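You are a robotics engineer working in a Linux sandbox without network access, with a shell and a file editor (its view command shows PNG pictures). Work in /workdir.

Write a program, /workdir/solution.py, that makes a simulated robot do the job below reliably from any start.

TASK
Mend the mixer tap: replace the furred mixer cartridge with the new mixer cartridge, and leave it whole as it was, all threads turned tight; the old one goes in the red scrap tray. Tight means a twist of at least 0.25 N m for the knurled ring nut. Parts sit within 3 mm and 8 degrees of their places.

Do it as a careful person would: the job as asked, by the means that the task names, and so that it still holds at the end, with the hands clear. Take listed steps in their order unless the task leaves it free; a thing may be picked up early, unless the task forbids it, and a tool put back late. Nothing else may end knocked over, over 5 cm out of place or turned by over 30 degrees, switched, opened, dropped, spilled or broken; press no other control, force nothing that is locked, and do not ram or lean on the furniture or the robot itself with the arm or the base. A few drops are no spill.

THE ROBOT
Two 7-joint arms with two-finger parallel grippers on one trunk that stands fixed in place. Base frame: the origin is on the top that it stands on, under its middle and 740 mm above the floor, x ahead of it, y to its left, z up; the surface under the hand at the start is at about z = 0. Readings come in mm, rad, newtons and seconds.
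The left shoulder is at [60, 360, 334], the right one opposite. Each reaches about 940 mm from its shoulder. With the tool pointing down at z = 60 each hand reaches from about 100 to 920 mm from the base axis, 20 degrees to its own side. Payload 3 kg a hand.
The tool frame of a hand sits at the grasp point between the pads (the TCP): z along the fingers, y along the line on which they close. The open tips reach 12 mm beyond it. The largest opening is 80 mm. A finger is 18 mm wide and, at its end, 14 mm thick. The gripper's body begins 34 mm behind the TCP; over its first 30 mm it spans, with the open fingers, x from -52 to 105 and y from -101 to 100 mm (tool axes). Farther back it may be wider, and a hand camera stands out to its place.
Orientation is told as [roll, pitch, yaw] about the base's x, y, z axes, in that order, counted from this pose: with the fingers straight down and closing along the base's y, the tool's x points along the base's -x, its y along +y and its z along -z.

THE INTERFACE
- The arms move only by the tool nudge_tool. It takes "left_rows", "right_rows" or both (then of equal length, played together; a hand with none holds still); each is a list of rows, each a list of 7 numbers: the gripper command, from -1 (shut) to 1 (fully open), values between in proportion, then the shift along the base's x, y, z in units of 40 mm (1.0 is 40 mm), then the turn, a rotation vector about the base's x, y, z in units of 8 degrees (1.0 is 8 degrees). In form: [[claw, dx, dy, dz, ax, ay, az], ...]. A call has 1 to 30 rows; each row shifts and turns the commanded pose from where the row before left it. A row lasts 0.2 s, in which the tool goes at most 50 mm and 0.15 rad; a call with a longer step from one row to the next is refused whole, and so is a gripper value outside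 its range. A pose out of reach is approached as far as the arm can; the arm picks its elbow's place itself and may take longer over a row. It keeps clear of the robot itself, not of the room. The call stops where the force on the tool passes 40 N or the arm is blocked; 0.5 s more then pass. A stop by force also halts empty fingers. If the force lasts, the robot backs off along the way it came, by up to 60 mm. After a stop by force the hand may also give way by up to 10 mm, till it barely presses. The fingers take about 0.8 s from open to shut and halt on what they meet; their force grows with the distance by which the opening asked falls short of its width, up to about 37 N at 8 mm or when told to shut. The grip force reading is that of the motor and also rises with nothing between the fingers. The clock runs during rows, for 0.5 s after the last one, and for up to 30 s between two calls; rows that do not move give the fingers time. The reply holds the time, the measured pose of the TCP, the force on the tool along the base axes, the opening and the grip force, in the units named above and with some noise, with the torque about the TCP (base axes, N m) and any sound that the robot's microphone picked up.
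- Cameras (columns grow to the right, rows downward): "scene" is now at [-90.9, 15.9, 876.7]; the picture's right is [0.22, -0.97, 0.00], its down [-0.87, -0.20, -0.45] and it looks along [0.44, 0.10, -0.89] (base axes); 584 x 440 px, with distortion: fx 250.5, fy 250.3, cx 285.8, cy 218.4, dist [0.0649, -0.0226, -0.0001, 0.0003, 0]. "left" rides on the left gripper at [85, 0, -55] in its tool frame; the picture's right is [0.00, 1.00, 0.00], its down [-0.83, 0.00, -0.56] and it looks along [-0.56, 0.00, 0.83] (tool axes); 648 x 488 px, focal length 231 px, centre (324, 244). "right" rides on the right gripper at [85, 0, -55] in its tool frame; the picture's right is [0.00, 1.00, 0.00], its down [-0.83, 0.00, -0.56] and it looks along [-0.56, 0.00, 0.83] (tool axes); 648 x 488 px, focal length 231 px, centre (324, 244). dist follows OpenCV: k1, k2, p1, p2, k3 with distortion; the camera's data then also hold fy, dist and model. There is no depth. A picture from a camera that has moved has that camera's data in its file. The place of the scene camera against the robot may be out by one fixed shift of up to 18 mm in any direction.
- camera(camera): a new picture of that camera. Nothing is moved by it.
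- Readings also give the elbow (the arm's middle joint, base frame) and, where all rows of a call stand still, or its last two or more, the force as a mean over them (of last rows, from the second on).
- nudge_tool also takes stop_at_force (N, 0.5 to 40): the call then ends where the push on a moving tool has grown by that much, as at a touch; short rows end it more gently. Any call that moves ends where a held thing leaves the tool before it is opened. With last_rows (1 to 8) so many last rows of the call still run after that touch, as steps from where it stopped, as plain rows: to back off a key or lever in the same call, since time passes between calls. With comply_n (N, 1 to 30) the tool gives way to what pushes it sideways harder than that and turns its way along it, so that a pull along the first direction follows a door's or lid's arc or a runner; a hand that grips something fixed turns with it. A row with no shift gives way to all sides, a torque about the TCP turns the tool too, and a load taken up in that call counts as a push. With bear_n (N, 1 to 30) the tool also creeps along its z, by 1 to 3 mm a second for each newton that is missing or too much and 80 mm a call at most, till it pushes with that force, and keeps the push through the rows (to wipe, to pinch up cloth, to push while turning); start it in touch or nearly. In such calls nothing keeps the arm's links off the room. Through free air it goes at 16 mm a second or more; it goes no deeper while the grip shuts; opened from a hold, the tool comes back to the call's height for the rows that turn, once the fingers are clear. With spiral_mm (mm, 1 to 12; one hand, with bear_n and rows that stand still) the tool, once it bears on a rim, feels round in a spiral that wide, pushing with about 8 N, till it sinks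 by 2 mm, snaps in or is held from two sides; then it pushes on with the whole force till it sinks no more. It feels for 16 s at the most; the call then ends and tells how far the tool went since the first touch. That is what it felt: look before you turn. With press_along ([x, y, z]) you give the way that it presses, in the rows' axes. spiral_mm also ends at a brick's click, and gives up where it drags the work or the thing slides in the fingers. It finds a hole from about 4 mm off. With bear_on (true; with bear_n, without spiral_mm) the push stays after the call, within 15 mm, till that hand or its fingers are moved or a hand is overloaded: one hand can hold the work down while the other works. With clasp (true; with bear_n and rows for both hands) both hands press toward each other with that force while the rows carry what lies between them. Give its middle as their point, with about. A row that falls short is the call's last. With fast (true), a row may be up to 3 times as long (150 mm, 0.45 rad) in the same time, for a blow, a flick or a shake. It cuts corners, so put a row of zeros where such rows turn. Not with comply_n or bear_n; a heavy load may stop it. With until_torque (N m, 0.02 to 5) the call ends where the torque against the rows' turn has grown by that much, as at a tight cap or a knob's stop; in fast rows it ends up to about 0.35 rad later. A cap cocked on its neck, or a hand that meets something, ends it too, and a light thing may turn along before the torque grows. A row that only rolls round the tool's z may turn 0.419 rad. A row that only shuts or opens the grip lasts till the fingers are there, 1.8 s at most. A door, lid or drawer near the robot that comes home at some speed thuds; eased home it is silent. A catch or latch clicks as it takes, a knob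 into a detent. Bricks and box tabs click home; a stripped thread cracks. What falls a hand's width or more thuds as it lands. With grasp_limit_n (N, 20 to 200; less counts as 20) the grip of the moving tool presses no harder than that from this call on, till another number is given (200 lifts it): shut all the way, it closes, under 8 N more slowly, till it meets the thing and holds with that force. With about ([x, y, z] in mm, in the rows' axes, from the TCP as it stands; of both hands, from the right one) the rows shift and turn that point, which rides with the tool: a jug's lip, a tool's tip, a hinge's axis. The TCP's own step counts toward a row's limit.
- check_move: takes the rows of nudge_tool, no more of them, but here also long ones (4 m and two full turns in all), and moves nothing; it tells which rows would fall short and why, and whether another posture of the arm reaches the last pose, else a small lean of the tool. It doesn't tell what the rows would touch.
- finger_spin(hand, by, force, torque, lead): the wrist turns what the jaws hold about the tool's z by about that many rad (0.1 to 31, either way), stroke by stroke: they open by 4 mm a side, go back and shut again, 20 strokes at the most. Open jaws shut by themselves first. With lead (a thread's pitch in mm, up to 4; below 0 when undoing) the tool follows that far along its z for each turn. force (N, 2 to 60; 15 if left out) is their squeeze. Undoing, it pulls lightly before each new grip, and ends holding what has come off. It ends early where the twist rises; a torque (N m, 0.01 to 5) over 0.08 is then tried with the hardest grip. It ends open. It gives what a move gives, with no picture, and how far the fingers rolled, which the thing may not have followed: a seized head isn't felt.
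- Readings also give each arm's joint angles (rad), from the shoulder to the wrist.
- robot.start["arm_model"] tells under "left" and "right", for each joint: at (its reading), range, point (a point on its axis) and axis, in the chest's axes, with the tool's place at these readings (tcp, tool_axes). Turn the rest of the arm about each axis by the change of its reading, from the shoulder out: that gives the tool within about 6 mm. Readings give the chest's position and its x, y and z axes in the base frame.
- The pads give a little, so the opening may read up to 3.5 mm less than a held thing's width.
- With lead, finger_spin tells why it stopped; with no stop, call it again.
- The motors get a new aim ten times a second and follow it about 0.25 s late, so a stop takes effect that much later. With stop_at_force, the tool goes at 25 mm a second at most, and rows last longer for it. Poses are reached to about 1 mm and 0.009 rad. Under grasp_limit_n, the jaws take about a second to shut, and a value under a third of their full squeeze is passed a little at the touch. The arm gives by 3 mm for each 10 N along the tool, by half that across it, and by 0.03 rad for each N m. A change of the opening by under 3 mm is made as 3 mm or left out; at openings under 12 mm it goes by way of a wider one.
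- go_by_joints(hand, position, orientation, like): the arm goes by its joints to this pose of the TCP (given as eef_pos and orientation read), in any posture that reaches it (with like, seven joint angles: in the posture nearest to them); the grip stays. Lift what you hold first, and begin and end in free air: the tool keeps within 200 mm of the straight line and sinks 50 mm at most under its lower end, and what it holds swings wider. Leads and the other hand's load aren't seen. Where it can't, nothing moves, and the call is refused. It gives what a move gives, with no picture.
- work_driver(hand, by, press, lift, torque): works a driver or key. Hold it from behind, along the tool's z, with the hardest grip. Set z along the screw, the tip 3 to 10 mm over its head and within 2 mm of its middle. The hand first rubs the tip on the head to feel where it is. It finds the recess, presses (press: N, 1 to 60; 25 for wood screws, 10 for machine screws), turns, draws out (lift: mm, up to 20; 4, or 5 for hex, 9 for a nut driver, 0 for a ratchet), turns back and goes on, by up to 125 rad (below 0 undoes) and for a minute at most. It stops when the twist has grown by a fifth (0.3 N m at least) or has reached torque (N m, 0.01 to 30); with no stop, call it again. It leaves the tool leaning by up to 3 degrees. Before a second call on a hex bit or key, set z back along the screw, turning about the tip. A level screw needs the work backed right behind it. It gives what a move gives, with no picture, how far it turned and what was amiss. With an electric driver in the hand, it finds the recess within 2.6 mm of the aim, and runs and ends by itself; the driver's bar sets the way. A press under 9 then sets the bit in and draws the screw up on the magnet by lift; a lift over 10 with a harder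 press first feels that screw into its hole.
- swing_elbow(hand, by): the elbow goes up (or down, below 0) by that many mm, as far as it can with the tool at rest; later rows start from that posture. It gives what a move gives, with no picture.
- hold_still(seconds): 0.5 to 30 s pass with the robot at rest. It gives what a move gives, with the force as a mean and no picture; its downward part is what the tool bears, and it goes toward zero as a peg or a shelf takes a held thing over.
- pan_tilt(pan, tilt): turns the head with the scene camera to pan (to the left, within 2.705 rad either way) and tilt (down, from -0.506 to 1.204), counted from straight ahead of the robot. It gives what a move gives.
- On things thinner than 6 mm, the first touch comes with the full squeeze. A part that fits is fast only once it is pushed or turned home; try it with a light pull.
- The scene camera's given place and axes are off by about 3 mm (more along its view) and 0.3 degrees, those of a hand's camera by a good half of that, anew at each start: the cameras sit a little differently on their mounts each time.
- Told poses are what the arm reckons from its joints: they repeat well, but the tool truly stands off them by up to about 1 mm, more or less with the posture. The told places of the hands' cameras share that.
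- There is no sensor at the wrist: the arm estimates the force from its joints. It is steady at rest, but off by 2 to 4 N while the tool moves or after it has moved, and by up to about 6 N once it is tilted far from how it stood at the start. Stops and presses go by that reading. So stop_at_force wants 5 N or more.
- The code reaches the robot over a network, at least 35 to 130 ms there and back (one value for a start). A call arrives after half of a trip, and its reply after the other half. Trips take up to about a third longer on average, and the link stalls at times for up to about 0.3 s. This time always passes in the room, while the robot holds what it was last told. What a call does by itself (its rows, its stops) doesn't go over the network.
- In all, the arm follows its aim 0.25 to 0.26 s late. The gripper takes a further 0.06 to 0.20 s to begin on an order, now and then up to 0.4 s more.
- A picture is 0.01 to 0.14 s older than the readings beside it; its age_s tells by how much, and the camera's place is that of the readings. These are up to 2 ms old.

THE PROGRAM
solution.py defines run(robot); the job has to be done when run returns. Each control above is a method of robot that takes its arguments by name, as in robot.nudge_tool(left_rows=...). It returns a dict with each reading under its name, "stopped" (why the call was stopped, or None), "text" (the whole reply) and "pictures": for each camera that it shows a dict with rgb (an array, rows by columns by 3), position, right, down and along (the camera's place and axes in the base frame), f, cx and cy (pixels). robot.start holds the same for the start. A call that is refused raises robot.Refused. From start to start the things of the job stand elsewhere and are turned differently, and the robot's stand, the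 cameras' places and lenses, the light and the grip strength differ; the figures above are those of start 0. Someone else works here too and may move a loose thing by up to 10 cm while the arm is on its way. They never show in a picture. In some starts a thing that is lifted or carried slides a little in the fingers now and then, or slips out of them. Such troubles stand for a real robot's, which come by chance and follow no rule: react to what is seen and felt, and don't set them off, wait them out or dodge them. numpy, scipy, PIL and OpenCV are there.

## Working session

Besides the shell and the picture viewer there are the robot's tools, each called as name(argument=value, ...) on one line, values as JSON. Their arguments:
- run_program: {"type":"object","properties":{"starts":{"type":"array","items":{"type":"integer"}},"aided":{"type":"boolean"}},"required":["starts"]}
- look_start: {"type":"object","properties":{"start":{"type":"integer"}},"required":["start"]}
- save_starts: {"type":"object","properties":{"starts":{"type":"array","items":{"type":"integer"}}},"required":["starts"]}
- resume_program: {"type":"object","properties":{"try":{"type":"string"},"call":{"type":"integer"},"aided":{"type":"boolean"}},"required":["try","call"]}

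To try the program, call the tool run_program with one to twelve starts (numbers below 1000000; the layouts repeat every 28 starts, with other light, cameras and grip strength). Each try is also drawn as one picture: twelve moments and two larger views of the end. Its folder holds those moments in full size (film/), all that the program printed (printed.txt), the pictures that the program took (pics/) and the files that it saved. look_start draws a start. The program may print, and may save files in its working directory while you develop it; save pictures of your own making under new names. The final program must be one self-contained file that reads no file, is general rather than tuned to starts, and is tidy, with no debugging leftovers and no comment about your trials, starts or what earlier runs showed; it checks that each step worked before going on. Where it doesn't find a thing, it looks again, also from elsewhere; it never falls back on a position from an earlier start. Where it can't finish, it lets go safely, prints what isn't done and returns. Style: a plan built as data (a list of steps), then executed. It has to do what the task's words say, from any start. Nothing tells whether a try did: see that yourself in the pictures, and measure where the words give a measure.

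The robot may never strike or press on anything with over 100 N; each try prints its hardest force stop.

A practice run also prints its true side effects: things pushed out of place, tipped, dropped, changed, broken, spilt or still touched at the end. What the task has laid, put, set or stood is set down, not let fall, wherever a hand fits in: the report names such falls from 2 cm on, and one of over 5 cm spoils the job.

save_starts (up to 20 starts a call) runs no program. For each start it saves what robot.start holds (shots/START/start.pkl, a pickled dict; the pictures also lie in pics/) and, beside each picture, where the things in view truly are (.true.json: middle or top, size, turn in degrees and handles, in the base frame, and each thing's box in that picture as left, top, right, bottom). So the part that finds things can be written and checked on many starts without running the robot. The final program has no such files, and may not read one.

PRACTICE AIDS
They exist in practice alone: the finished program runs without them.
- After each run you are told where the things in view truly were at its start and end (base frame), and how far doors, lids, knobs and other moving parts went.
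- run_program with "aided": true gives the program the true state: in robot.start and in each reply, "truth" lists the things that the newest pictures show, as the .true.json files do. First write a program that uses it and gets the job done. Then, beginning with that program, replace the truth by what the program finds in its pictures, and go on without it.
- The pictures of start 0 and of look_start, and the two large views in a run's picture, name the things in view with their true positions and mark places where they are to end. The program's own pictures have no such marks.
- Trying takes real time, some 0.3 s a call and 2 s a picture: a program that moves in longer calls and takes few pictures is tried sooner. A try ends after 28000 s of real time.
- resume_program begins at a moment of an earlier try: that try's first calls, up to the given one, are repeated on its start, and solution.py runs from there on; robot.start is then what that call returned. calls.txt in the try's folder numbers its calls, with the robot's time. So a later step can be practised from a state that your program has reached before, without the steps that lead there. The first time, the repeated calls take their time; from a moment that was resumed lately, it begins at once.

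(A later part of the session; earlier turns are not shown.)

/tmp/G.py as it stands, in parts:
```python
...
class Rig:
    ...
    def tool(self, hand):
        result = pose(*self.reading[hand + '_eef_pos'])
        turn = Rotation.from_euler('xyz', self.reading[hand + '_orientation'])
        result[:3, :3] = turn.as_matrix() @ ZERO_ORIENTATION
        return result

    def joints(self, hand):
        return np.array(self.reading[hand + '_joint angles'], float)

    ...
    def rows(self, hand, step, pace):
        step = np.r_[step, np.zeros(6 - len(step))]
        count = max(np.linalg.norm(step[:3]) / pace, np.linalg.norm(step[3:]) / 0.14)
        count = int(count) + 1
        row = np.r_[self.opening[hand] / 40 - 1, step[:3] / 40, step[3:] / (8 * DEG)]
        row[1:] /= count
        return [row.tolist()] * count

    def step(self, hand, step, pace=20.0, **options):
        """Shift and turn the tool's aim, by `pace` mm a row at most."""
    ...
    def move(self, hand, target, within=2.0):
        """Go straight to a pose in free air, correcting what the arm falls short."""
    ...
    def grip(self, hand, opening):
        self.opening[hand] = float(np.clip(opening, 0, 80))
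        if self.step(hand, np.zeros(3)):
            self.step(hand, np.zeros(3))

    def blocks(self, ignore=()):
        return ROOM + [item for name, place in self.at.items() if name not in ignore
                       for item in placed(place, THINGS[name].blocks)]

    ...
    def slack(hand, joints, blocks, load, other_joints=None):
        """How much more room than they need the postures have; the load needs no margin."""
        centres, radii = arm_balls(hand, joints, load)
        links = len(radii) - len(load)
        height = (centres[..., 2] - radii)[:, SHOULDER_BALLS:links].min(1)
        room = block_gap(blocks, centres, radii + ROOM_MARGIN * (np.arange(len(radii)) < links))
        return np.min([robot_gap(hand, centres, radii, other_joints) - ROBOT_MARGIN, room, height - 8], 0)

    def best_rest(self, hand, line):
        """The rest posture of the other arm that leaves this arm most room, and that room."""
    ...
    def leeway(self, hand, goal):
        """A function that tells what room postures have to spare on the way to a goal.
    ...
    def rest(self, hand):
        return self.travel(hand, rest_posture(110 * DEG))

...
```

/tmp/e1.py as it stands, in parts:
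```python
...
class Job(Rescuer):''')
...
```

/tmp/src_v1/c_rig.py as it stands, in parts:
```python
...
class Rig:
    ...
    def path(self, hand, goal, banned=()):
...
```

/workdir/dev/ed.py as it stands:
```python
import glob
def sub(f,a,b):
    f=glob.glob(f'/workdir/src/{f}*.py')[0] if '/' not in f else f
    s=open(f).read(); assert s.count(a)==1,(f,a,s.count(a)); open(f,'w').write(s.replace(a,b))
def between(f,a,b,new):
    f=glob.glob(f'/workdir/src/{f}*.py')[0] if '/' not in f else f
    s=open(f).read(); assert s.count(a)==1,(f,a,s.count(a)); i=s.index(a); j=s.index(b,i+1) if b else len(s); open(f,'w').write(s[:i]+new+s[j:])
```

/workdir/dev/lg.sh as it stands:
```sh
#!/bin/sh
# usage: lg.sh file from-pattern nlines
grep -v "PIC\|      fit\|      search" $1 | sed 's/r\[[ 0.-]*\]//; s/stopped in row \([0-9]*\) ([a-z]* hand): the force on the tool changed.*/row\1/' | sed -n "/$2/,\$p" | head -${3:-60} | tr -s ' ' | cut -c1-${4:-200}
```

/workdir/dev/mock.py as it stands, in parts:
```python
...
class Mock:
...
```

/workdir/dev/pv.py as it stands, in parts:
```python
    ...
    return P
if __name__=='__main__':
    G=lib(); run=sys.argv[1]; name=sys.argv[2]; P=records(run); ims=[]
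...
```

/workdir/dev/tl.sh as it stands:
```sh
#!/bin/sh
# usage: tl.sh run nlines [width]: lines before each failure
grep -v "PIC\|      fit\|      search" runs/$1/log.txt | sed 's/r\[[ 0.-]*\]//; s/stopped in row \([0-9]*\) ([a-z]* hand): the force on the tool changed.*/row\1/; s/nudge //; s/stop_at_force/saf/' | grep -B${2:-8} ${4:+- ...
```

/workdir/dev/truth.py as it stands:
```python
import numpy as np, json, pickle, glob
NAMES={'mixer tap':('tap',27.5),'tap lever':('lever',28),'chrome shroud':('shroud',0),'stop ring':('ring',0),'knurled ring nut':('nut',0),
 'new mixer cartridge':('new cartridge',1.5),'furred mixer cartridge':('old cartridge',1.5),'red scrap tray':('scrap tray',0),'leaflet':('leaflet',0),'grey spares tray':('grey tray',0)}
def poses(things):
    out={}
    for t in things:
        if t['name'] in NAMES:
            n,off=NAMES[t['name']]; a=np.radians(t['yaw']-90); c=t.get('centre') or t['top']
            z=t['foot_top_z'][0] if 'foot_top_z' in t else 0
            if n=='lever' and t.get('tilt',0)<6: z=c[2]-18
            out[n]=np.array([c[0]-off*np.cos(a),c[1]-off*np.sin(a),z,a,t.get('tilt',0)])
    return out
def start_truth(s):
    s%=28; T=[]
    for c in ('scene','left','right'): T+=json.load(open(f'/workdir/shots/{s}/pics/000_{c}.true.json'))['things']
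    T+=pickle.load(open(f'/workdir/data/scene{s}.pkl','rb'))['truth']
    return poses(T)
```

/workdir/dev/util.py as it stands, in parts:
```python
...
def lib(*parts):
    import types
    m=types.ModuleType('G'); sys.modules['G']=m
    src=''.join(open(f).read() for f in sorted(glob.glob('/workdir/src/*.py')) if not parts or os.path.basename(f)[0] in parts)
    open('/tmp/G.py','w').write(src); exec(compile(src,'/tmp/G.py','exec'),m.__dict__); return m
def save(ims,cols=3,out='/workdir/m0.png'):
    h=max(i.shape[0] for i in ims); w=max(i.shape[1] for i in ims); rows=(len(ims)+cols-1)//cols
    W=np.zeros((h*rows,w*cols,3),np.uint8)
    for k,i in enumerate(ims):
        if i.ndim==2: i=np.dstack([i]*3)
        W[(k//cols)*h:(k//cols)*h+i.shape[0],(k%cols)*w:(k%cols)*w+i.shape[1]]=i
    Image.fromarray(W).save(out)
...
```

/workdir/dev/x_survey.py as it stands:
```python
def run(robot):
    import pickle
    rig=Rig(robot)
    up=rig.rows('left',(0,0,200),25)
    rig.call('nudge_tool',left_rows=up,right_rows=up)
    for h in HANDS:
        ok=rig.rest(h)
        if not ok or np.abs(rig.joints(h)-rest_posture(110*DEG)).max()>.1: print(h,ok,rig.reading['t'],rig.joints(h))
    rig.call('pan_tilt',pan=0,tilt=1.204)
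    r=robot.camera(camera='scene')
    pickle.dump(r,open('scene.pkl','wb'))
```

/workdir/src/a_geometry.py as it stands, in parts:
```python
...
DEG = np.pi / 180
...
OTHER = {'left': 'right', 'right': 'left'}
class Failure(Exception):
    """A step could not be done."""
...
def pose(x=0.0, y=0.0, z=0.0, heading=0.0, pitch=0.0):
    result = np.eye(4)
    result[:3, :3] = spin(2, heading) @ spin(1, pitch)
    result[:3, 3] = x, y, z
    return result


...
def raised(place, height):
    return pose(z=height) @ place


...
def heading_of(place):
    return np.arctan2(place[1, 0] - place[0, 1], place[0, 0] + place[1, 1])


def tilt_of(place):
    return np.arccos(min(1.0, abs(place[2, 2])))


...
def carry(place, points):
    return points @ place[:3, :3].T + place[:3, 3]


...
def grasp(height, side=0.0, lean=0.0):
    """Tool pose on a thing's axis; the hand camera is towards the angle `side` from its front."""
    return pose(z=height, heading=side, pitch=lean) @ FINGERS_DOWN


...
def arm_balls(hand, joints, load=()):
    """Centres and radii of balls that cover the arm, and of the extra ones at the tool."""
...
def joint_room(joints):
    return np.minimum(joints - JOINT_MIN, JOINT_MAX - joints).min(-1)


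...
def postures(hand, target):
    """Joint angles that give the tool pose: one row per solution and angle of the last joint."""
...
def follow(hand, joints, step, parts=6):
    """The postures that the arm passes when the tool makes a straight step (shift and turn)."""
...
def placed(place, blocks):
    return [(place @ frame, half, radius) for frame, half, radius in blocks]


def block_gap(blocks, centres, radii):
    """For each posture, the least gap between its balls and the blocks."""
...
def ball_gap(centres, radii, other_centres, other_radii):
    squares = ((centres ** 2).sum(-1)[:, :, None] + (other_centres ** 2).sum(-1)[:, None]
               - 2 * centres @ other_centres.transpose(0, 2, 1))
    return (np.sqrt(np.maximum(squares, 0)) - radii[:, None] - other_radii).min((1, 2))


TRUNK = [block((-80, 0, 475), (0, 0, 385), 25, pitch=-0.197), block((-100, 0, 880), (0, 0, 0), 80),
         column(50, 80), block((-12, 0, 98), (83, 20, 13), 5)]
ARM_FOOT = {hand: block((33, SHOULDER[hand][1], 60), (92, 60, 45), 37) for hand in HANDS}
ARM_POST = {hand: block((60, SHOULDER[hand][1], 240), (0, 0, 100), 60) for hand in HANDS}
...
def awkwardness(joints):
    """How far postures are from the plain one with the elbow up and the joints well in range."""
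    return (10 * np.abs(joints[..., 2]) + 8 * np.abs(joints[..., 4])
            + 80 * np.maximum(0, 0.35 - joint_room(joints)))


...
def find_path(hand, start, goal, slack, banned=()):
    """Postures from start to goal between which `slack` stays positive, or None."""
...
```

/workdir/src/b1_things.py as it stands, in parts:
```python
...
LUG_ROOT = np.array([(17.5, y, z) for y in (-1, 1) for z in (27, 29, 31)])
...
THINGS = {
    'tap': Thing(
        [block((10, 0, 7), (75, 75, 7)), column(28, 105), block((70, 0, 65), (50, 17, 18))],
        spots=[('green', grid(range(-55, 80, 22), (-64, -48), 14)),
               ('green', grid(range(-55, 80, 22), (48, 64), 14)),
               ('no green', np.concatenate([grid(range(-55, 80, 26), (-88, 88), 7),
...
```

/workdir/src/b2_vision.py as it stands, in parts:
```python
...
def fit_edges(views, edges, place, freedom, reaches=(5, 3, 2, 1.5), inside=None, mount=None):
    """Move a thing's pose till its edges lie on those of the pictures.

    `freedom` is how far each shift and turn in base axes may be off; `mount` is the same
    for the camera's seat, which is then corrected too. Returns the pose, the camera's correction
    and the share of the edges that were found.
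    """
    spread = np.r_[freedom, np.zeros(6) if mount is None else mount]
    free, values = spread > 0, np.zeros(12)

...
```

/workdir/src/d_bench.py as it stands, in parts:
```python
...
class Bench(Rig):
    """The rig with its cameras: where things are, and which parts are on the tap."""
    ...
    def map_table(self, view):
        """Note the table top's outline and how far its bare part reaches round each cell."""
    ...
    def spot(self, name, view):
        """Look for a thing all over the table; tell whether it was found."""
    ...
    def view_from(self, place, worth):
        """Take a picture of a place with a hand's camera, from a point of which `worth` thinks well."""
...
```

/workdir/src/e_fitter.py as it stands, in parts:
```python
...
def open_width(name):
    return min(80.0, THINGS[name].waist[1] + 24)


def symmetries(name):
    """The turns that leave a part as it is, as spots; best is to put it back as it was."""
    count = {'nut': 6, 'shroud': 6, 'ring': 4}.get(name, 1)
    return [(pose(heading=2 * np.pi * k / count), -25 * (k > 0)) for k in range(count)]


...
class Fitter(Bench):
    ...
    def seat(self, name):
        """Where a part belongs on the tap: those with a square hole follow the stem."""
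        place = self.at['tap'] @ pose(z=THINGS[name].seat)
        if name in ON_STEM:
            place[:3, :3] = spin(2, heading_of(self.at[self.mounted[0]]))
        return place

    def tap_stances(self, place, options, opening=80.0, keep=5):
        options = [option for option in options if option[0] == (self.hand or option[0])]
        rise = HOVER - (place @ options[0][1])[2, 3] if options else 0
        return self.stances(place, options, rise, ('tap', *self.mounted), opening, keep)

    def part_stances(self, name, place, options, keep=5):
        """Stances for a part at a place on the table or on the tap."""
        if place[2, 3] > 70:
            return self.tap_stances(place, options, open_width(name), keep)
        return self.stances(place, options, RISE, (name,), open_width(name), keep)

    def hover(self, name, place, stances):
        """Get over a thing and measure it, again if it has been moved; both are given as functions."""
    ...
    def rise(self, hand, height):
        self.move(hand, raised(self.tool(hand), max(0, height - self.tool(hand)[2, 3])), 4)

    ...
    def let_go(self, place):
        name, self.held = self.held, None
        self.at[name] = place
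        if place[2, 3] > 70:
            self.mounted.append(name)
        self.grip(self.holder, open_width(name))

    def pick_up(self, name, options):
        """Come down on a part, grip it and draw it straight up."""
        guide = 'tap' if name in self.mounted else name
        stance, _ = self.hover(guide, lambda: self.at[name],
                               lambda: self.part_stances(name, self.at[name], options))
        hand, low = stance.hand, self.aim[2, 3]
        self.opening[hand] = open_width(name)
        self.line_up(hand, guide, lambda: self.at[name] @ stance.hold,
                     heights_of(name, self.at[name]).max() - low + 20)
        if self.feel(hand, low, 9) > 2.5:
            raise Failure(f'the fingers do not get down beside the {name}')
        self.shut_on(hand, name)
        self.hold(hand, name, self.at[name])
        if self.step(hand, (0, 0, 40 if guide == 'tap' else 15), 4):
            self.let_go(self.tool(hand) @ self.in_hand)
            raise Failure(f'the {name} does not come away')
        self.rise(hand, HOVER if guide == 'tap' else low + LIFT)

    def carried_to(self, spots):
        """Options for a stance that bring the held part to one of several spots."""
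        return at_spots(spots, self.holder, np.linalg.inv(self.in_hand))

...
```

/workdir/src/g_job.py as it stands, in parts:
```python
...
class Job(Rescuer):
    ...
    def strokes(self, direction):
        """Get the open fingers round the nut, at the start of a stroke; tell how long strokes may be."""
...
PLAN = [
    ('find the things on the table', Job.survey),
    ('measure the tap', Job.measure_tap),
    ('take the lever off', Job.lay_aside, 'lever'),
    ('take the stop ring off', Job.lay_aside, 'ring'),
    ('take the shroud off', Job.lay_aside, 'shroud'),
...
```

```bash
cd /workdir && echo == 0; dev/lg.sh runs/030_start0/log.txt "===== put the new cartridge in" 400 170 | grep -v "^#[0-9]* nudge" | head -42; echo == 15; dev/tl.sh 030_start15 6 200 1
```

```text
== 0
===== put the new cartridge in
>> pick_up new cartridge
#223 go_by l -> t384.3 p[213.2 415.6 185.4] o[ -0.23 -45.09 -173.89] F[ 0. -0.3 1.5] M0.0 w80.0 q[-0.28 -0.4 0.05 2.92 -0.08 1.41 -3.23] 
 approach left side 180 lean 45 merit -48 at [213.1 415.4 4.0 h-173.9 t0.0] 0.1s
 sight [213.1 414.5 4.0 h-177.5 t0.0] moved 1.9 ERR new cartridge: 1.6 0.5 0.0 1.5 tilt 0 0.6s
 sight [212.4 414.3 4.0 h-176.8 t0.0] moved 0.8 ERR new cartridge: 0.9 0.3 0.0 2.2 tilt 0 0.1s
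>> park
 free_spots 4 12.7s
 slide False 0.3s
#235 go_by r -> t430.1 p[ 469.9 -563.3 734. ] o[ 0.23 -0.17 19.88] F[ 2.1 0.4 -1.6] M-0.01 w47.6 q[-0.41 0.12 -0.07 0.78 0.02 2.24 -0.81] 
#236 go_by r -> t432.6 p[ 91.3 -723. 769.8] o[ 0.17 -0.11 -38.96] F[ 1.5 1.7 -1.3] M-0.08 w47.6 q[-1.41 -0.1 -0.07 0.94 -0. 2.31 -0.8 ] 
#237 go_by r -> t434.0 p[ -50.6 -664.2 780. ] o[ 0.11 -0.11 -64. ] F[ 1.2 1.2 -1.5] M-0.1 w47.6 q[-1.84 -0.2 -0.06 1. -0.01 2.34 -0.79] 
FAILED Failure('no arm can get there') ['install:1572', 'fetch:1406', 'park:1375', 'approach:1018']
===== put the new cartridge in
>> park
 free_spots 4 13.1s
 slide False 0.5s
#238 go_by l -> t466.0 p[494.2 521.9 439.2] o[ -21.72 7.91 -147.99] F[ 1.1 -0.6 0.3] M-0.05 w9.6 q[-0.39 -0.32 0.17 2.17 -0.36 1.31 -2.69] 
#239 go_by_joints REFUSED it found no way there; nothing moved
#240 go_by l -> t488.6 p[801.2 44.2 558. ] o[ 74.77 0.69 -69.1 ] F[-0.2 3. -2.1] M-0.25 w9.6 q[-0.1 0.64 1. 1.26 -1.84 1.2 -0.05] 
#241 go_by l -> t489.9 p[740.2 -75.5 370.9] o[ 65.6 -8.48 -82.28] F[-1. 1.9 -1.9] M-0.21 w9.6 q[-0.08 0.79 1.05 1.51 -1.97 1.06 0.3 ] 
#242 go_by l -> t491.9 p[ 324.3 -229. 151.2] o[ 20.51 -43.77 -88.92] F[-1.6 0.6 -1. ] M0.07 w9.6 q[-0.11 1.2 1.29 2.13 -2.32 0.78 1.09] 
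#243 go_by l -> t493.4 p[ 99.7 -169.4 141.8] o[ 0. -45.21 -90.01] F[-1.1 0.6 -0.5] M0.03 w9.6 q[-0.1 1.28 1.34 2.48 -2.37 0.76 1.26] 
 approach left side 90 lean 45 merit -28 at [100.0 -170.0 0.0 h0.0 t0.0] 39.8s
 sight_held in hand [49.81 1.04 53.12] ERR new cartridge: 0.7 0.5 -1.0 -0.0 tilt 0 0.5s
 slide False 0.5s
#246 go_by l -> t500.6 p[ 291.9 -283. 358.1] o[ 55.69 -52.08 -125.88] F[-3.1 1.2 -1.4] M0.13 w9.6 q[-0.13 0.97 1.54 2.09 -2.42 0.71 1.06] 
#247 go_by l -> t502.2 p[ 418.1 -267. 219. ] o[ 28.3 -40.39 -69.73] F[-1.9 1.5 -1.7] M0.04 w9.6 q[ 0.21 0.8 1.06 1.85 -1.86 0.87 1.24] 
#248 go_by l -> t504.7 p[ 563.8 -151.2 401.8] o[ -0.92 -34.72 32.77] F[-0.5 -0.2 -2.1] M-0.04 w9.6 q[ 0.9 0.48 0.05 1.3 -0.65 1.36 1.66] 
#249 go_by l -> t506.8 p[ 479.7 -190.3 142.2] o[ -0.17 -44.69 30.19] F[-0.7 1.4 -2. ] M-0.11 w9.6 q[ 1.67 0.88 -0.74 1.62 -0.3 0.88 1.85] 
 approach left side -150 lean 45 merit -15 at [480.0 -190.0 0.0 h0.0 t0.0] 4.9s
 sight_held in hand [48.63 -0.64 54.47] ERR new cartridge: 1.6 0.6 -0.7 0.1 tilt 0 0.6s
 slide False 0.5s
#252 go_by l -> t513.9 p[ 454.4 -227.6 380.8] o[ 5.21 19.82 -139.8 ] F[-0.6 1. -2. ] M-0.01 w9.6 q[ 1.02 0.48 0.07 1.3 -0.4 1.36 -1.29] 
#253 go_by l -> t517.9 p[ 500.1 -130.4 141.6] o[ 0. -44.98 89.9 ] F[1.9 0.4 0.1] M0.24 w9.6 q[ 0.69 1.18 0.65 0.84 -0.93 2. -3.56] 
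 approach left side -90 lean 45 merit -18 at [500.0 -130.0 0.0 h0.0 t0.0] 1.1s
 sight_held in hand [49.54 -1.78 53.41] ERR new cartridge: 1.9 0.8 -1.2 -0.1 tilt 0 0.6s
 slide False 0.7s
FAILED Failure('no arm can get there') ['install:1572', 'fetch:1406', 'park:1375', 'approach:1018']
>> park
 free_spots 4 2.1s
 slide False 0.6s
== 15
#584 r g72 d[0.2 0.13 0. ] r[ 0.14 -0.11 -0.15] n1 -> t909.0 p[ 299.8 -129.5 55. ] o[ -0.11 -0.29 142.27] F[ 0.3 -0.7 -1. ] M-0.15 w72.0 
#585 r g72 d[-0.22 -0.29 0. ] r[-0.16 -0.09 -0.11] n1 -> t909.8 p[ 299.8 -129.3 54.8] o[ -0.11 -0.29 142.27] F[ 0.6 -0.6 -0.9] M-0.13 w72.0 
#586 r g72 d[ 0. 0. -37.8] n10 saf=9 -> t912.4 p[ 299.6 -130.3 17. ] o[ -0.23 -0.29 142.27] F[ 0.3 0. -2.2] M-0.03 w72.0 
#587 r g0 d[0. 0. 0.] n1 -> t914.0 p[ 299.1 -130.6 17.4] o[ 0.11 0.29 142.21] F[-0.9 -1.3 -1.5] M-0.16 w47.5 
#588 r g0 d[ 0. 0. 15.] n4 -> t914.8 p[ 298.6 -130.8 17.5] o[ 0.17 0.29 142.21] F[-1.8 -1.6 -1.6] M-0.15 w47.5 STOP stopped in row 2 (right hand): the force on the tool passed its limit at 40 N (the r
#589 r g72 d[0. 0. 0.] n1 -> t915.7 p[ 299.3 -130.2 17. ] o[ -0.11 0.29 142.21] F[-0.2 -0.2 -2.8] M-0.2 w71.5 
FAILED Failure('the lever does not come away') ['install:1572', 'fetch:1407', 'pick_up:1332']
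```

```bash
cd /workdir && echo == 4; grep "approach\|check \|FAILED\|=====\|REFUSED\|free_spots" runs/030_start4/log.txt | tr -s ' ' | cut -c1-150 | head -70
```

```text
== 4
===== find the things on the table
===== measure the tap
 approach left side 20 lean 0 merit 6 at [107.8 -59.0 0.0 h-46.1 t0.0] 0.2s
===== take the lever off
 approach left side 20 lean 0 merit 11 at [116.5 -71.7 132.0 h-47.7 t0.0] 0.1s
 free_spots 4 1.7s
 approach left side 80 lean 1 merit 22 at [320.0 -70.0 0.0 h0.0 t0.0] 0.8s
===== take the stop ring off
 approach left side -20 lean 0 merit 8 at [116.3 -71.8 127.0 h-47.7 t0.0] 0.2s
 free_spots 4 2.6s
 approach left side 10 lean 0 merit 23 at [420.0 50.0 0.0 h0.0 t0.0] 0.7s
===== take the shroud off
 approach left side 20 lean 0 merit 8 at [116.3 -71.8 93.0 h-47.7 t0.0] 0.1s
 free_spots 4 3.0s
 approach left side 80 lean 0 merit 28 at [400.0 150.0 0.0 h0.0 t0.0] 0.8s
===== unscrew the ring nut
 approach left side -15 lean 0 merit 136 at [116.4 -71.9 0.0 h-47.7 t0.0] 0.3s
 approach left side -15 lean 0 merit 139 at [116.1 -71.6 0.0 h-47.6 t0.0] 0.1s
 approach left side -15 lean 0 merit 139 at [116.5 -71.6 0.0 h-47.7 t0.0] 0.1s
 free_spots 4 3.3s
 approach left side 19 lean 0 merit -2 at [280.0 -150.0 0.0 h0.0 t0.0] 0.3s
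===== put the furred cartridge in the scrap tray
 approach left side 180 lean 15 merit 17 at [115.7 -70.1 75.0 h-48.3 t0.0] 0.1s
 approach left side 90 lean 15 merit 24 at [232.6 89.2 0.0 h28.9 t0.0] 0.2s
===== find the lug of the new cartridge
 approach left side -150 lean 0 merit 57 at [-110.2 -166.6 4.0 h0.0 t0.0] 18.1s
 approach left side 60 lean 0 merit 36 at [-120.7 -171.5 4.0 h45.6 t0.0] 42.3s
===== put the new cartridge in
 approach left side 180 lean 0 merit -2 at [-119.9 -171.9 4.0 h-39.4 t0.0] 0.1s
FAILED Failure('no arm can get there') ['install:1573', 'put_on:1436', 'hover:1270', 'approach:1018']
===== put the new cartridge in
FAILED Failure('no arm can get there') ['install:1573', 'put_on:1436', 'hover:1270', 'approach:1018']
 free_spots 4 3.3s
 approach left side 90 lean 0 merit -12 at [20.0 -190.0 0.0 h0.0 t0.0] 17.0s
===== put the new cartridge in
 approach left side 120 lean 0 merit 70 at [19.7 -189.5 0.0 h-89.6 t0.0] 0.1s
 approach left side 20 lean 0 merit 26 at [19.3 -189.5 0.0 h-90.9 t0.0] 0.5s
 approach left side 0 lean 30 merit -75 at [19.0 -189.5 0.0 h-93.1 t0.0] 0.6s
#270 go_by_joints REFUSED it found no way there; nothing moved
#272 go_by_joints REFUSED it found no way there; nothing moved
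#273 go_by_joints REFUSED it found no way there; nothing moved
#274 go_by_joints REFUSED it found no way there; nothing moved
#276 go_by_joints REFUSED it found no way there; nothing moved
#277 go_by_joints REFUSED it found no way there; nothing moved
#278 go_by_joints REFUSED it found no way there; nothing moved
 approach left side -0 lean 30 merit -30 at [116.1 -70.0 75.0 h-48.3 t0.0] 1.3s
===== put the ring nut on
 approach left side 60 lean 0 merit -11 at [278.6 -149.0 0.0 h-30.0 t0.0] 0.1s
FAILED Failure('no arm can get there') ['install:1573', 'put_on:1436', 'hover:1270', 'approach:1018']
===== put the ring nut on
 free_spots 4 3.7s
FAILED Failure('no arm can get there') ['install:1572', 'fetch:1406', 'park:1375', 'approach:1018']
 free_spots 4 3.8s
===== put the ring nut on
 free_spots 4 6.5s
FAILED Failure('no arm can get there') ['install:1572', 'fetch:1406', 'park:1375', 'approach:1018']
 free_spots 4 3.5s
===== put the ring nut on
 free_spots 4 5.1s
FAILED Failure('no arm can get there') ['install:1572', 'fetch:1406', 'park:1375', 'approach:1018']
 free_spots 4 3.4s
 approach left side 90 lean 0 merit -22 at [20.0 -190.0 0.0 h0.0 t0.0] 1.7s
===== put the ring nut on
 approach left side 60 lean 0 merit -29 at [19.1 -189.9 0.0 h30.0 t0.0] 0.1s
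 approach left side 0 lean 0 merit -30 at [116.3 -70.3 99.0 h-48.3 t0.0] 0.9s
===== tighten the ring nut
 approach left side 0 lean 0 merit 139 at [116.0 -69.8 0.0 h-48.5 t0.0] 0.1s
 approach left side 0 lean 0 merit 137 at [115.6 -70.1 0.0 h-48.5 t0.0] 0.2s
 approach left side 0 lean 0 merit 139 at [115.5 -69.3 0.0 h-48.5 t0.0] 0.1s
===== put the shroud on
```

```bash
cd /workdir && cat > dev/st.py <<'E'
import sys; sys.path.insert(0,'/workdir/dev')
from util import *
from mock import Mock
import time
G=lib(); DEG=G.DEG
np.set_printoptions(precision=2,suppress=True,linewidth=200)
def restore(f):
    S=pickle.load(open(f,'rb')); m=Mock(G,0); m.check_move=lambda **k:{'text':''}
    for h in G.HANDS: m.q[h]=np.array(S['reading'][h+'_joint angles']); m.w[h]=S['reading'][h+'_grip_width']
    job=G.Job(m); job.__dict__.update(S); job.held_width=0 if job.held else None
    return job
def why(job,hand,q,ignore=(),opening=None):
    load=job.load(hand,opening); C,R=G.arm_balls(hand,q,load); out=[]
    o=G.OTHER[hand]
    for n,B in [('trunk',G.TRUNK),('foot',[G.ARM_FOOT[o]]),('post',[G.ARM_POST[o]])]+[(n,G.placed(p,G.THINGS[n].blocks)) for n,p in job.at.items() if n not in ignore]:
        g=[G.block_gap(B,C[:,k:k+1],R[k:k+1]).min() for k in range(len(R))]; out.append((min(g),n,np.argmin(g)))
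    g=[G.block_gap([G.ARM_FOOT[hand]],C[:,k:k+1],R[k:k+1]).min() for k in range(G.INNER_BALLS,len(R))]; out.append((min(g),'ownfoot',np.argmin(g)+G.INNER_BALLS))
    out.append((G.ball_gap(C[:,G.INNER_BALLS:],R[G.INNER_BALLS:],C[:,:G.SHOULDER_BALLS],R[:G.SHOULDER_BALLS]).min(),'ownshoulder',0))
    out.append((G.ball_gap(C,R,*G.arm_balls(o,job.joints(o))).min()-G.ARM_BERTH,'arm',0))
    return ' '.join(f'{n}{g:.0f}/{k}' for g,n,k in sorted(out)[:4])
E
cat > /tmp/t.py <<'E'
import sys; sys.path.insert(0,'/workdir/dev')
from st import *
for f in (1,3):
    job=restore(f'runs/030_start4/state{f}.pkl'); name=job.held; job.missed=[]
    print(name,job.joints('left'),job.joints('right'),why(job,'left',job.joints('left')))
    S=job.part_stances(name,job.seat(name),job.carried_to(G.symmetries(name)))
    print(len(S))
    for s in S:
        t=time.time(); print(round(s.merit),s.line[-1],why(job,'left',s.line,('tap',*job.mounted)),job.best_rest('left',s.line), G.find_path('left',job.joints('left'),s.line[-1],job.leeway('left',s.line[-1])) is not None,time.time()-t)
    if not S:
        for h,hold,b in job.carried_to(G.symmetries(name)):
            Q=G.postures(h,job.seat(name)@hold)
            if len(Q):
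                Q=Q[np.argsort(G.awkwardness(Q))[:80:2]]; sl=job.slack(h,Q,job.blocks(('tap',*job.mounted)),job.load(h,G.open_width(name))); print(sl.max(),Q[sl.argmax()],why(job,h,Q[sl.argmax()],('tap',*job.mounted),G.open_width(name)))
E
python3 /tmp/t.py
```

```text
new cartridge [-0.08 -0.83  1.92  2.11  1.    0.98  0.53] [-1.82 -0.2  -0.07  1.   -0.02  2.34 -0.78] trunk44/27 arm75/0 leaflet81/46 foot83/51
1
-1 [-0.58  0.35  2.    2.57 -0.46  0.78  0.94] trunk32/46 scrap tray101/51 leaflet103/7 arm123/0 (array([-1.82, -0.2 , -0.07,  1.  , -0.02,  2.34, -0.78]), np.float64(111.0428215165069)) False 11.794336318969727
nut [ 1.11  0.42  0.05  2.21 -0.04  0.52 -1.42] [-1.85 -0.2  -0.05  1.   -0.02  2.34 -0.79] tap43/51 lever57/51 leaflet63/7 new cartridge79/42
0
9.035456139614027 [-0.04  0.66  1.36  2.53 -1.05  0.76 -0.77] trunk21/50 leaflet105/7 foot106/37 scrap tray109/51
8.826021576159498 [ 0.16  0.32  1.19  2.58 -0.63  0.52  0.  ] trunk21/50 leaflet92/7 scrap tray109/51 old cartridge119/46
16.08081481779351 [-0.12  1.06  1.46  2.5  -1.33  1.1   1.45] trunk28/46 scrap tray98/47 leaflet108/4 old cartridge121/37
10.201620889258564 [ 0.31  0.22  1.05  2.6  -0.43  0.47  1.95] trunk22/48 leaflet82/7 foot106/42 scrap tray109/51
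8.046191232049964 [-0.04  0.66  1.36  2.54 -1.05  0.76 -2.87] trunk20/48 foot102/46 leaflet105/7 arm106/0
24.672725319201405 [-0.11  1.01  1.45  2.51 -1.3   1.06 -1.7 ] trunk37/51 scrap tray98/49 leaflet108/4 old cartridge120/42
```

```bash
cd /workdir && cat > /tmp/t.py <<'E'
import sys; sys.path.insert(0,'/workdir/dev')
from st import *
job=restore(f'runs/030_start4/state3.pkl'); name=job.held; job.missed=[]
for h,hold,b in job.carried_to(G.symmetries(name)):
    T=job.seat(name)@hold; Q=G.postures(h,T); ig=('tap',*job.mounted)
    Q=Q[np.argsort(G.awkwardness(Q))]; sl=job.slack(h,Q,job.blocks(ig),job.load(h,G.open_width(name)))
    print('side',round(G.heading_of(T@G.FINGERS_DOWN)/DEG),len(Q),(sl>0).sum())
    for q in Q[sl>0][::max(1,(sl>0).sum()//3)][:3]:
        line=G.follow(h,q,(0,0,215-T[2,3],0,0,0),4)
        print('  ',q,line[-1],'room %.2f'%G.joint_room(line).min(),why(job,h,line,ig,G.open_width(name))[:45],'%.0f'%job.best_rest(h,line)[1])
E
python3 /tmp/t.py
```

```text
side 12 99 40
   [ 0.79  0.12  0.62  2.62 -0.17  0.43 -1.37] [ 0.79 -0.2   0.67  2.58  0.18  0.72 -1.63] room 0.42 trunk9/25 leaflet64/7 foot106/37 scrap tray10 105
   [ 0.15  0.32  1.19  2.59 -0.63  0.52 -1.05] [-0.55  0.38  1.97  2.56 -0.5   0.79 -1.13] room 0.44 trunk21/50 leaflet92/7 foot106/37 scrap tray1 105
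   [-0.07  0.77  1.39  2.52 -1.14  0.85 -0.72] [-0.31  0.78  1.76  2.51 -0.92  1.05 -0.83] room 0.51 trunk21/50 foot106/37 leaflet107/7 scrap tray 105
side 72 97 38
   [ 0.8   0.12  0.61  2.62 -0.17  0.43 -0.32] [ 0.79 -0.19  0.66  2.58  0.18  0.72 -0.58] room 0.42 trunk9/25 leaflet64/7 scrap tray109/51 old ca 127
   [ 0.18  0.3   1.17  2.59 -0.6   0.51 -0.02] [-0.57  0.36  1.99  2.56 -0.47  0.78 -0.1 ] room 0.44 trunk21/50 leaflet90/7 scrap tray109/51 old c 127
   [-0.04  0.67  1.36  2.53 -1.06  0.77  0.28] [-0.34  0.69  1.78  2.52 -0.85  0.99  0.16] room 0.50 trunk21/50 leaflet105/7 scrap tray109/51 old  127
side 132 97 39
   [ 0.88  0.12  0.53  2.62 -0.15  0.43  0.7 ] [ 0.88 -0.18  0.57  2.58  0.15  0.72  0.49] room 0.42 trunk10/25 leaflet62/7 scrap tray98/47 old ca 109
   [ 0.17  0.31  1.17  2.59 -0.6   0.51  1.03] [-0.56  0.36  1.98  2.56 -0.47  0.79  0.95] room 0.44 trunk28/46 leaflet91/7 scrap tray98/47 old ca 109
   [-0.06  0.73  1.38  2.52 -1.11  0.82  1.35] [-0.32  0.75  1.76  2.51 -0.9   1.03  1.24] room 0.50 trunk28/46 scrap tray98/47 leaflet106/7 old c 109
side -168 74 17
   [ 0.84  0.12  0.57  2.62 -0.15  0.43  1.75] [ 0.84 -0.19  0.61  2.58  0.16  0.72  1.52] room 0.33 trunk11/25 leaflet63/7 foot106/42 scrap tray1 106
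   [ 0.45  0.17  0.93  2.61 -0.33  0.45  1.88] [ 0.41 -0.3   1.05  2.57  0.37  0.76  1.37] room 0.20 trunk-4/24 leaflet75/7 foot106/42 scrap tray1 106
   [-2.3  -0.12 -2.57  2.62 -0.15  0.43  1.75] [-2.3   0.19 -2.53  2.58  0.16  0.72  1.52] room 0.29 trunk11/25 leaflet63/2 foot106/42 scrap tray1 106
side -108 50 40
   [ 0.33  0.21  1.04  2.61 -0.41  0.46 -3.3 ] [ 0.34 -0.34  1.12  2.57  0.45  0.78 -3.92] room -0.27 trunk-11/24 leaflet81/7 foot102/46 arm104/0 92
   [ 0.53  0.15  0.86  2.61 -0.27  0.44 -3.4 ] [ 0.51 -0.26  0.95  2.58  0.32  0.74 -3.83] room -0.18 trunk2/24 leaflet72/7 foot102/46 arm104/0 92
   [-0.06  0.71  1.38  2.53 -1.09  0.8  -2.85] [-0.33  0.73  1.77  2.52 -0.88  1.01 -2.96] room 0.50 trunk20/48 foot102/46 arm104/0 leaflet106/7 92
side -48 97 40
   [ 0.89  0.11  0.53  2.62 -0.13  0.43 -2.45] [ 0.88 -0.18  0.57  2.59  0.15  0.72 -2.66] room 0.41 trunk10/25 leaflet62/7 scrap tray98/49 old ca 110
   [ 0.17  0.3   1.17  2.59 -0.59  0.51 -2.12] [-0.57  0.36  1.99  2.57 -0.47  0.78 -2.2 ] room 0.43 trunk37/51 leaflet91/7 scrap tray98/49 old ca 110
   [-0.06  0.71  1.38  2.53 -1.09  0.8  -1.8 ] [-0.33  0.73  1.77  2.52 -0.88  1.01 -1.91] room 0.50 trunk37/51 scrap tray98/49 leaflet106/7 old c 110
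```

```bash
cd /workdir && python3 -c "
import pickle; d=pickle.load(open('data/scene0.pkl','rb')); print(d.keys(), type(d.get('pictures')))" && cat dev/x_survey.py | head -12; cat > dev/plan.py <<'E'
"""Dry run of the planning on the true layouts. usage: plan.py [starts]"""
import sys; sys.path.insert(0,'/workdir/dev')
from st import *
from truth import start_truth
from multiprocessing import Pool
class Blind:
    def has(s,c,p): return np.zeros(len(p))
    def in_sight(s,p,b): return np.ones(len(p),bool)
class Dry(G.Job):
    def look(s,c): return Blind()
    def sight(s,*a): return 0
    def sight_held(s,*a): pass
    def sight_stem(s,*a): pass
    def check_on_tap(s,*a): s.rise(s.hand,G.HOVER)
    def call(s,control,**k): s.reading=getattr(s.robot,control)(**k)
    def shut_on(s,hand,name): s.opening[hand]=G.THINGS[name].width; s.step(hand,np.zeros(3))
    def set_down(s,place):
        t=place@np.linalg.inv(s.in_hand); s.move(s.holder,t); s.let_go(place); s.rise(s.holder,t[2,3]+G.RISE)
        s.note.append(f'@{place[0,3]:.0f},{place[1,3]:.0f}')
    def press(s,*a): pass
    def approach(s,st,place):
        n=len(s.robot.log); r=super().approach(st,place)
        s.note.append(f'{r.hand[0]}{r.merit:.0f}'+(f'L{G.tilt_of(r.hold)/DEG:.0f}' if G.tilt_of(r.hold)>.1 else '')+('!' if r is not st[0] else '')+('j' if s.held and any(l[0]==r.hand for l in s.robot.log[n:]) else '')); return r
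    def survey(s):
        up=s.rows('left',(0,0,200),25); s.call('nudge_tool',left_rows=up,right_rows=up)
        for h in G.HANDS*2: s.rest(h)
        d=pickle.load(open(f'/workdir/data/scene{s.k}.pkl','rb')); v=G.Bench.look(type('X',(),dict(robot=type('R',(),dict(camera=lambda **k:{'pictures':{'scene':d['pictures']['scene'] if 'pictures' in d else d['pic']}})),joints=s.joints,mounts=s.mounts)),'scene')
        s.map_table(v); T=start_truth(s.k)
        for n in ('tap','scrap tray','new cartridge','leaflet'): s.at[n]=G.pose(*T[n][:2],4*(n=='new cartridge'),T[n][3])
        s.mounted=list(G.STACK); s.at.update({n:s.at['tap']@G.pose(z=G.THINGS[n].seat) for n in G.STACK})
    def measure_tap(s):
        st,_=s.hover('tap',lambda:s.at['tap'],lambda:s.tap_stances(s.at['tap'],[(h,G.grasp(G.TURNING_HEIGHT,a*DEG),0) for h in G.HANDS for a in range(0,360,20)])); s.hand=st.hand
    def unscrew(s):
        for stroke in s.strokes(1): s.hold(s.hand,'nut',G.raised(s.at['nut'],4.8)); return s.rise(s.hand,G.HOVER)
    def tighten(s):
        for stroke in s.strokes(-1): s.note.append(f'{stroke/DEG:.0f}deg'); s.grip(s.hand,66); return s.rise(s.hand,G.HOVER)
    def find_lug(s):
        if s.lug_seen: return
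        seen=np.zeros(4,bool); sides=[G.pose(heading=k*np.pi/2) for k in range(4)]; P=s.at['new cartridge']
        def faces(side,eye,least):
            ray=G.carry(np.linalg.inv(side),eye)-G.LUG_ROOT.mean(0); return ray[0]>least*np.linalg.norm(ray)
        for _ in range(5):
            s.view_from(P,lambda eye:30*sum(faces(sd,eye,.28) for sd,k in zip(sides,seen) if not k))
            h=s.note[-1][0]; eye=G.carry(s.tool('left' if h=='l' else 'right'),G.CAMERA)
            seen|=[faces(P@sd,eye,.2) for sd in sides]
            if seen[0] or seen.sum()==3: s.lug_seen=True; return
        raise G.Failure('lug')
def dry(k,upto=99):
    m=Mock(G,k); m.check_move=lambda **k:{'text':''}; job=Dry(m); job.k=k; job.note=[]; t0=time.process_time(); slow=[]
    for w,a,*r in G.PLAN[:upto]:
        t=time.process_time()
        try: getattr(job,a.__name__)(*r)
        except G.Failure as e: job.note.append(f'FAIL {w}: {e}'); break
        if time.process_time()-t>15: job.note.append(f'[{time.process_time()-t:.0f}s]')
        job.note.append('|')
    return job,time.process_time()-t0
def one(k):
    job,t=dry(k); return f'{k}: {t:.0f}s '+' '.join(job.note).replace(' |','|')
if __name__=='__main__':
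    for l in Pool(2).imap(one,[int(a) for a in sys.argv[1:]] or range(28)): print(l,flush=True)
E
cat > /tmp/e1.py <<'E'
import sys; sys.path.insert(0,'/workdir/dev')
from ed import *
sub('a_', "(0, 0, 385), 25, pitch", "(0, 0, 385), 12, pitch")
sub('e_', """        if self.step(hand, (0, 0, 40 if guide == 'tap' else 15), 4):
""", """        away = low + (40 if guide == 'tap' else 15)
        if all(self.step(hand, (0, 0, away - self.tool(hand)[2, 3]), 4) for _ in range(2)):
""")
E
python3 /tmp/e1.py; export OMP_NUM_THREADS=1 OPENBLAS_NUM_THREADS=1; time python3 dev/plan.py 0 4 11 18
```

```text
dict_keys(['stopped', 'text', 'taken', 'truth', 'pictures']) <class 'dict'>

def run(robot):
    import pickle
    rig=Rig(robot)
    up=rig.rows('left',(0,0,200),25)
    rig.call('nudge_tool',left_rows=up,right_rows=up)
    for h in HANDS:
        ok=rig.rest(h)
        if not ok or np.abs(rig.joints(h)-rest_posture(110*DEG)).max()>.1: print(h,ok,rig.reading['t'],rig.joints(h))
    rig.call('pan_tilt',pan=0,tilt=1.204)
    r=robot.camera(camera='scene')
    pickle.dump(r,open('scene.pkl','wb'))
0: 52s | r28| r34 r8j @280,270| r34 r3j @420,-110| r33 r15j @520,-110| r161 r-11j @280,70| r42 r17 @223,-54| r73L25 l11L25| r-34L30 r19L30j| r3 r28| r163 128deg| r30 r27j| r20 r33| r27 r30||multiprocessing.pool.RemoteTraceback: 
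"""
Traceback (most recent call last):
  File "/workdir/dev/plan.py", line 58, in one
    job,t=dry(k); return f'{k}: {t:.0f}s '+' '.join(job.note).replace(' |','|')
          ~~~^^^
  File "/workdir/dev/plan.py", line 52, in dry
    try: getattr(job,a.__name__)(*r)
         ~~~~~~~~~~~~~~~~~~~~~~~^^^^
  File "/workdir/dev/plan.py", line 29, in survey
    for n in ('tap','scrap tray','new cartridge','leaflet'): s.at[n]=G.pose(*T[n][:2],4*(n=='new cartridge'),T[n][3])
                                                                             ~^^^
KeyError: 'leaflet'
"""

The above exception was the direct cause of the following exception:

Traceback (most recent call last):
  File "/workdir/dev/plan.py", line 60, in <module>
    for l in Pool(2).imap(one,[int(a) for a in sys.argv[1:]] or range(28)): print(l,flush=True)
             ~~~~~~~~~~~~^^^^^^^^^^^^^^^^^^^^^^^^^^^^^^^^^^^^^^^^^^^^^^^^^
KeyError: 'leaflet'

real	0m53.471s
user	0m52.998s
sys	0m1.079s
```

```bash
cd /workdir && python3 - <<'E'
import sys; sys.path.insert(0,'dev')
from ed import *
sub('/workdir/dev/plan.py',"for n in ('tap','scrap tray','new cartridge','leaflet'): s.at","s.spot('leaflet',v)\n        for n in ('tap','scrap tray','new cartridge'): s.at")
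from util import *
save([cv2.resize(np.array(pickle.load(open(f'data/scene{k}.pkl','rb'))['pictures']['scene']['rgb'])[40:400,90:490],None,fx=1.3,fy=1.3) for k in (4,17,22)],3)
E
export OMP_NUM_THREADS=1 OPENBLAS_NUM_THREADS=1; time python3 dev/plan.py 4 11 18 17 22 1
```

```text
4: 283s | l8| l11 l33j @400,30| l7 l9j @320,-50| l8 l24j @400,150| l135 l-3j @-200,-250 [29s]| l3 l-3 @232,88 [26s]| r56L25! r30L25! [172s]| FAIL put the new cartridge in: no arm can get there
11: 249s | l29| l35 l27 @340,-30| l34 l33j @420,110| l34 l32 @440,10| l162 l28 @420,210| l24L15 l15L15 @233,126 [88s]| r62! r37L25! [93s]| l13 l31j [37s]| l43 l33| l162 128deg| l49 l32| l50 l33| l45 l32||
18: 51s | l9| l13 l30j @260,-130| l10 FAIL take the stop ring off: no arm can get there
17: 43s | r30| r32 r25 @540,50| r33 r32 @560,-190| r34 r33 @620,-30| r161 r25 @640,-150| r49 r33 @429,203| r90| r35 r33| r39 r32| r163 128deg| r50 r33| r50 r32| r42 r30||
22: 45s | l30| l35 l33 @620,190| l34 l33 @580,-170| l33 l29 @380,90| l162 l20j @640,-90| l46 l28 @440,272| l91| l50 l33| l37 l30| l162 128deg| l49 l29| l51 l33| l51 l33||
1: 72s | r16| r29 r16 @260,130| r23 r17j @380,-130| r21 r32j @460,-170| r155 r-18j @240,270| r31 r17 @226,-54| r73L25 r22| l-59L45 l31L45j @300,-190 r8L15 r16L15j [22s]| r-14 r10j| r155 128deg| r42 r19j| r27 r21| r25 r28||
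real	6m42.207s
user	12m22.804s
sys	0m1.498s
```

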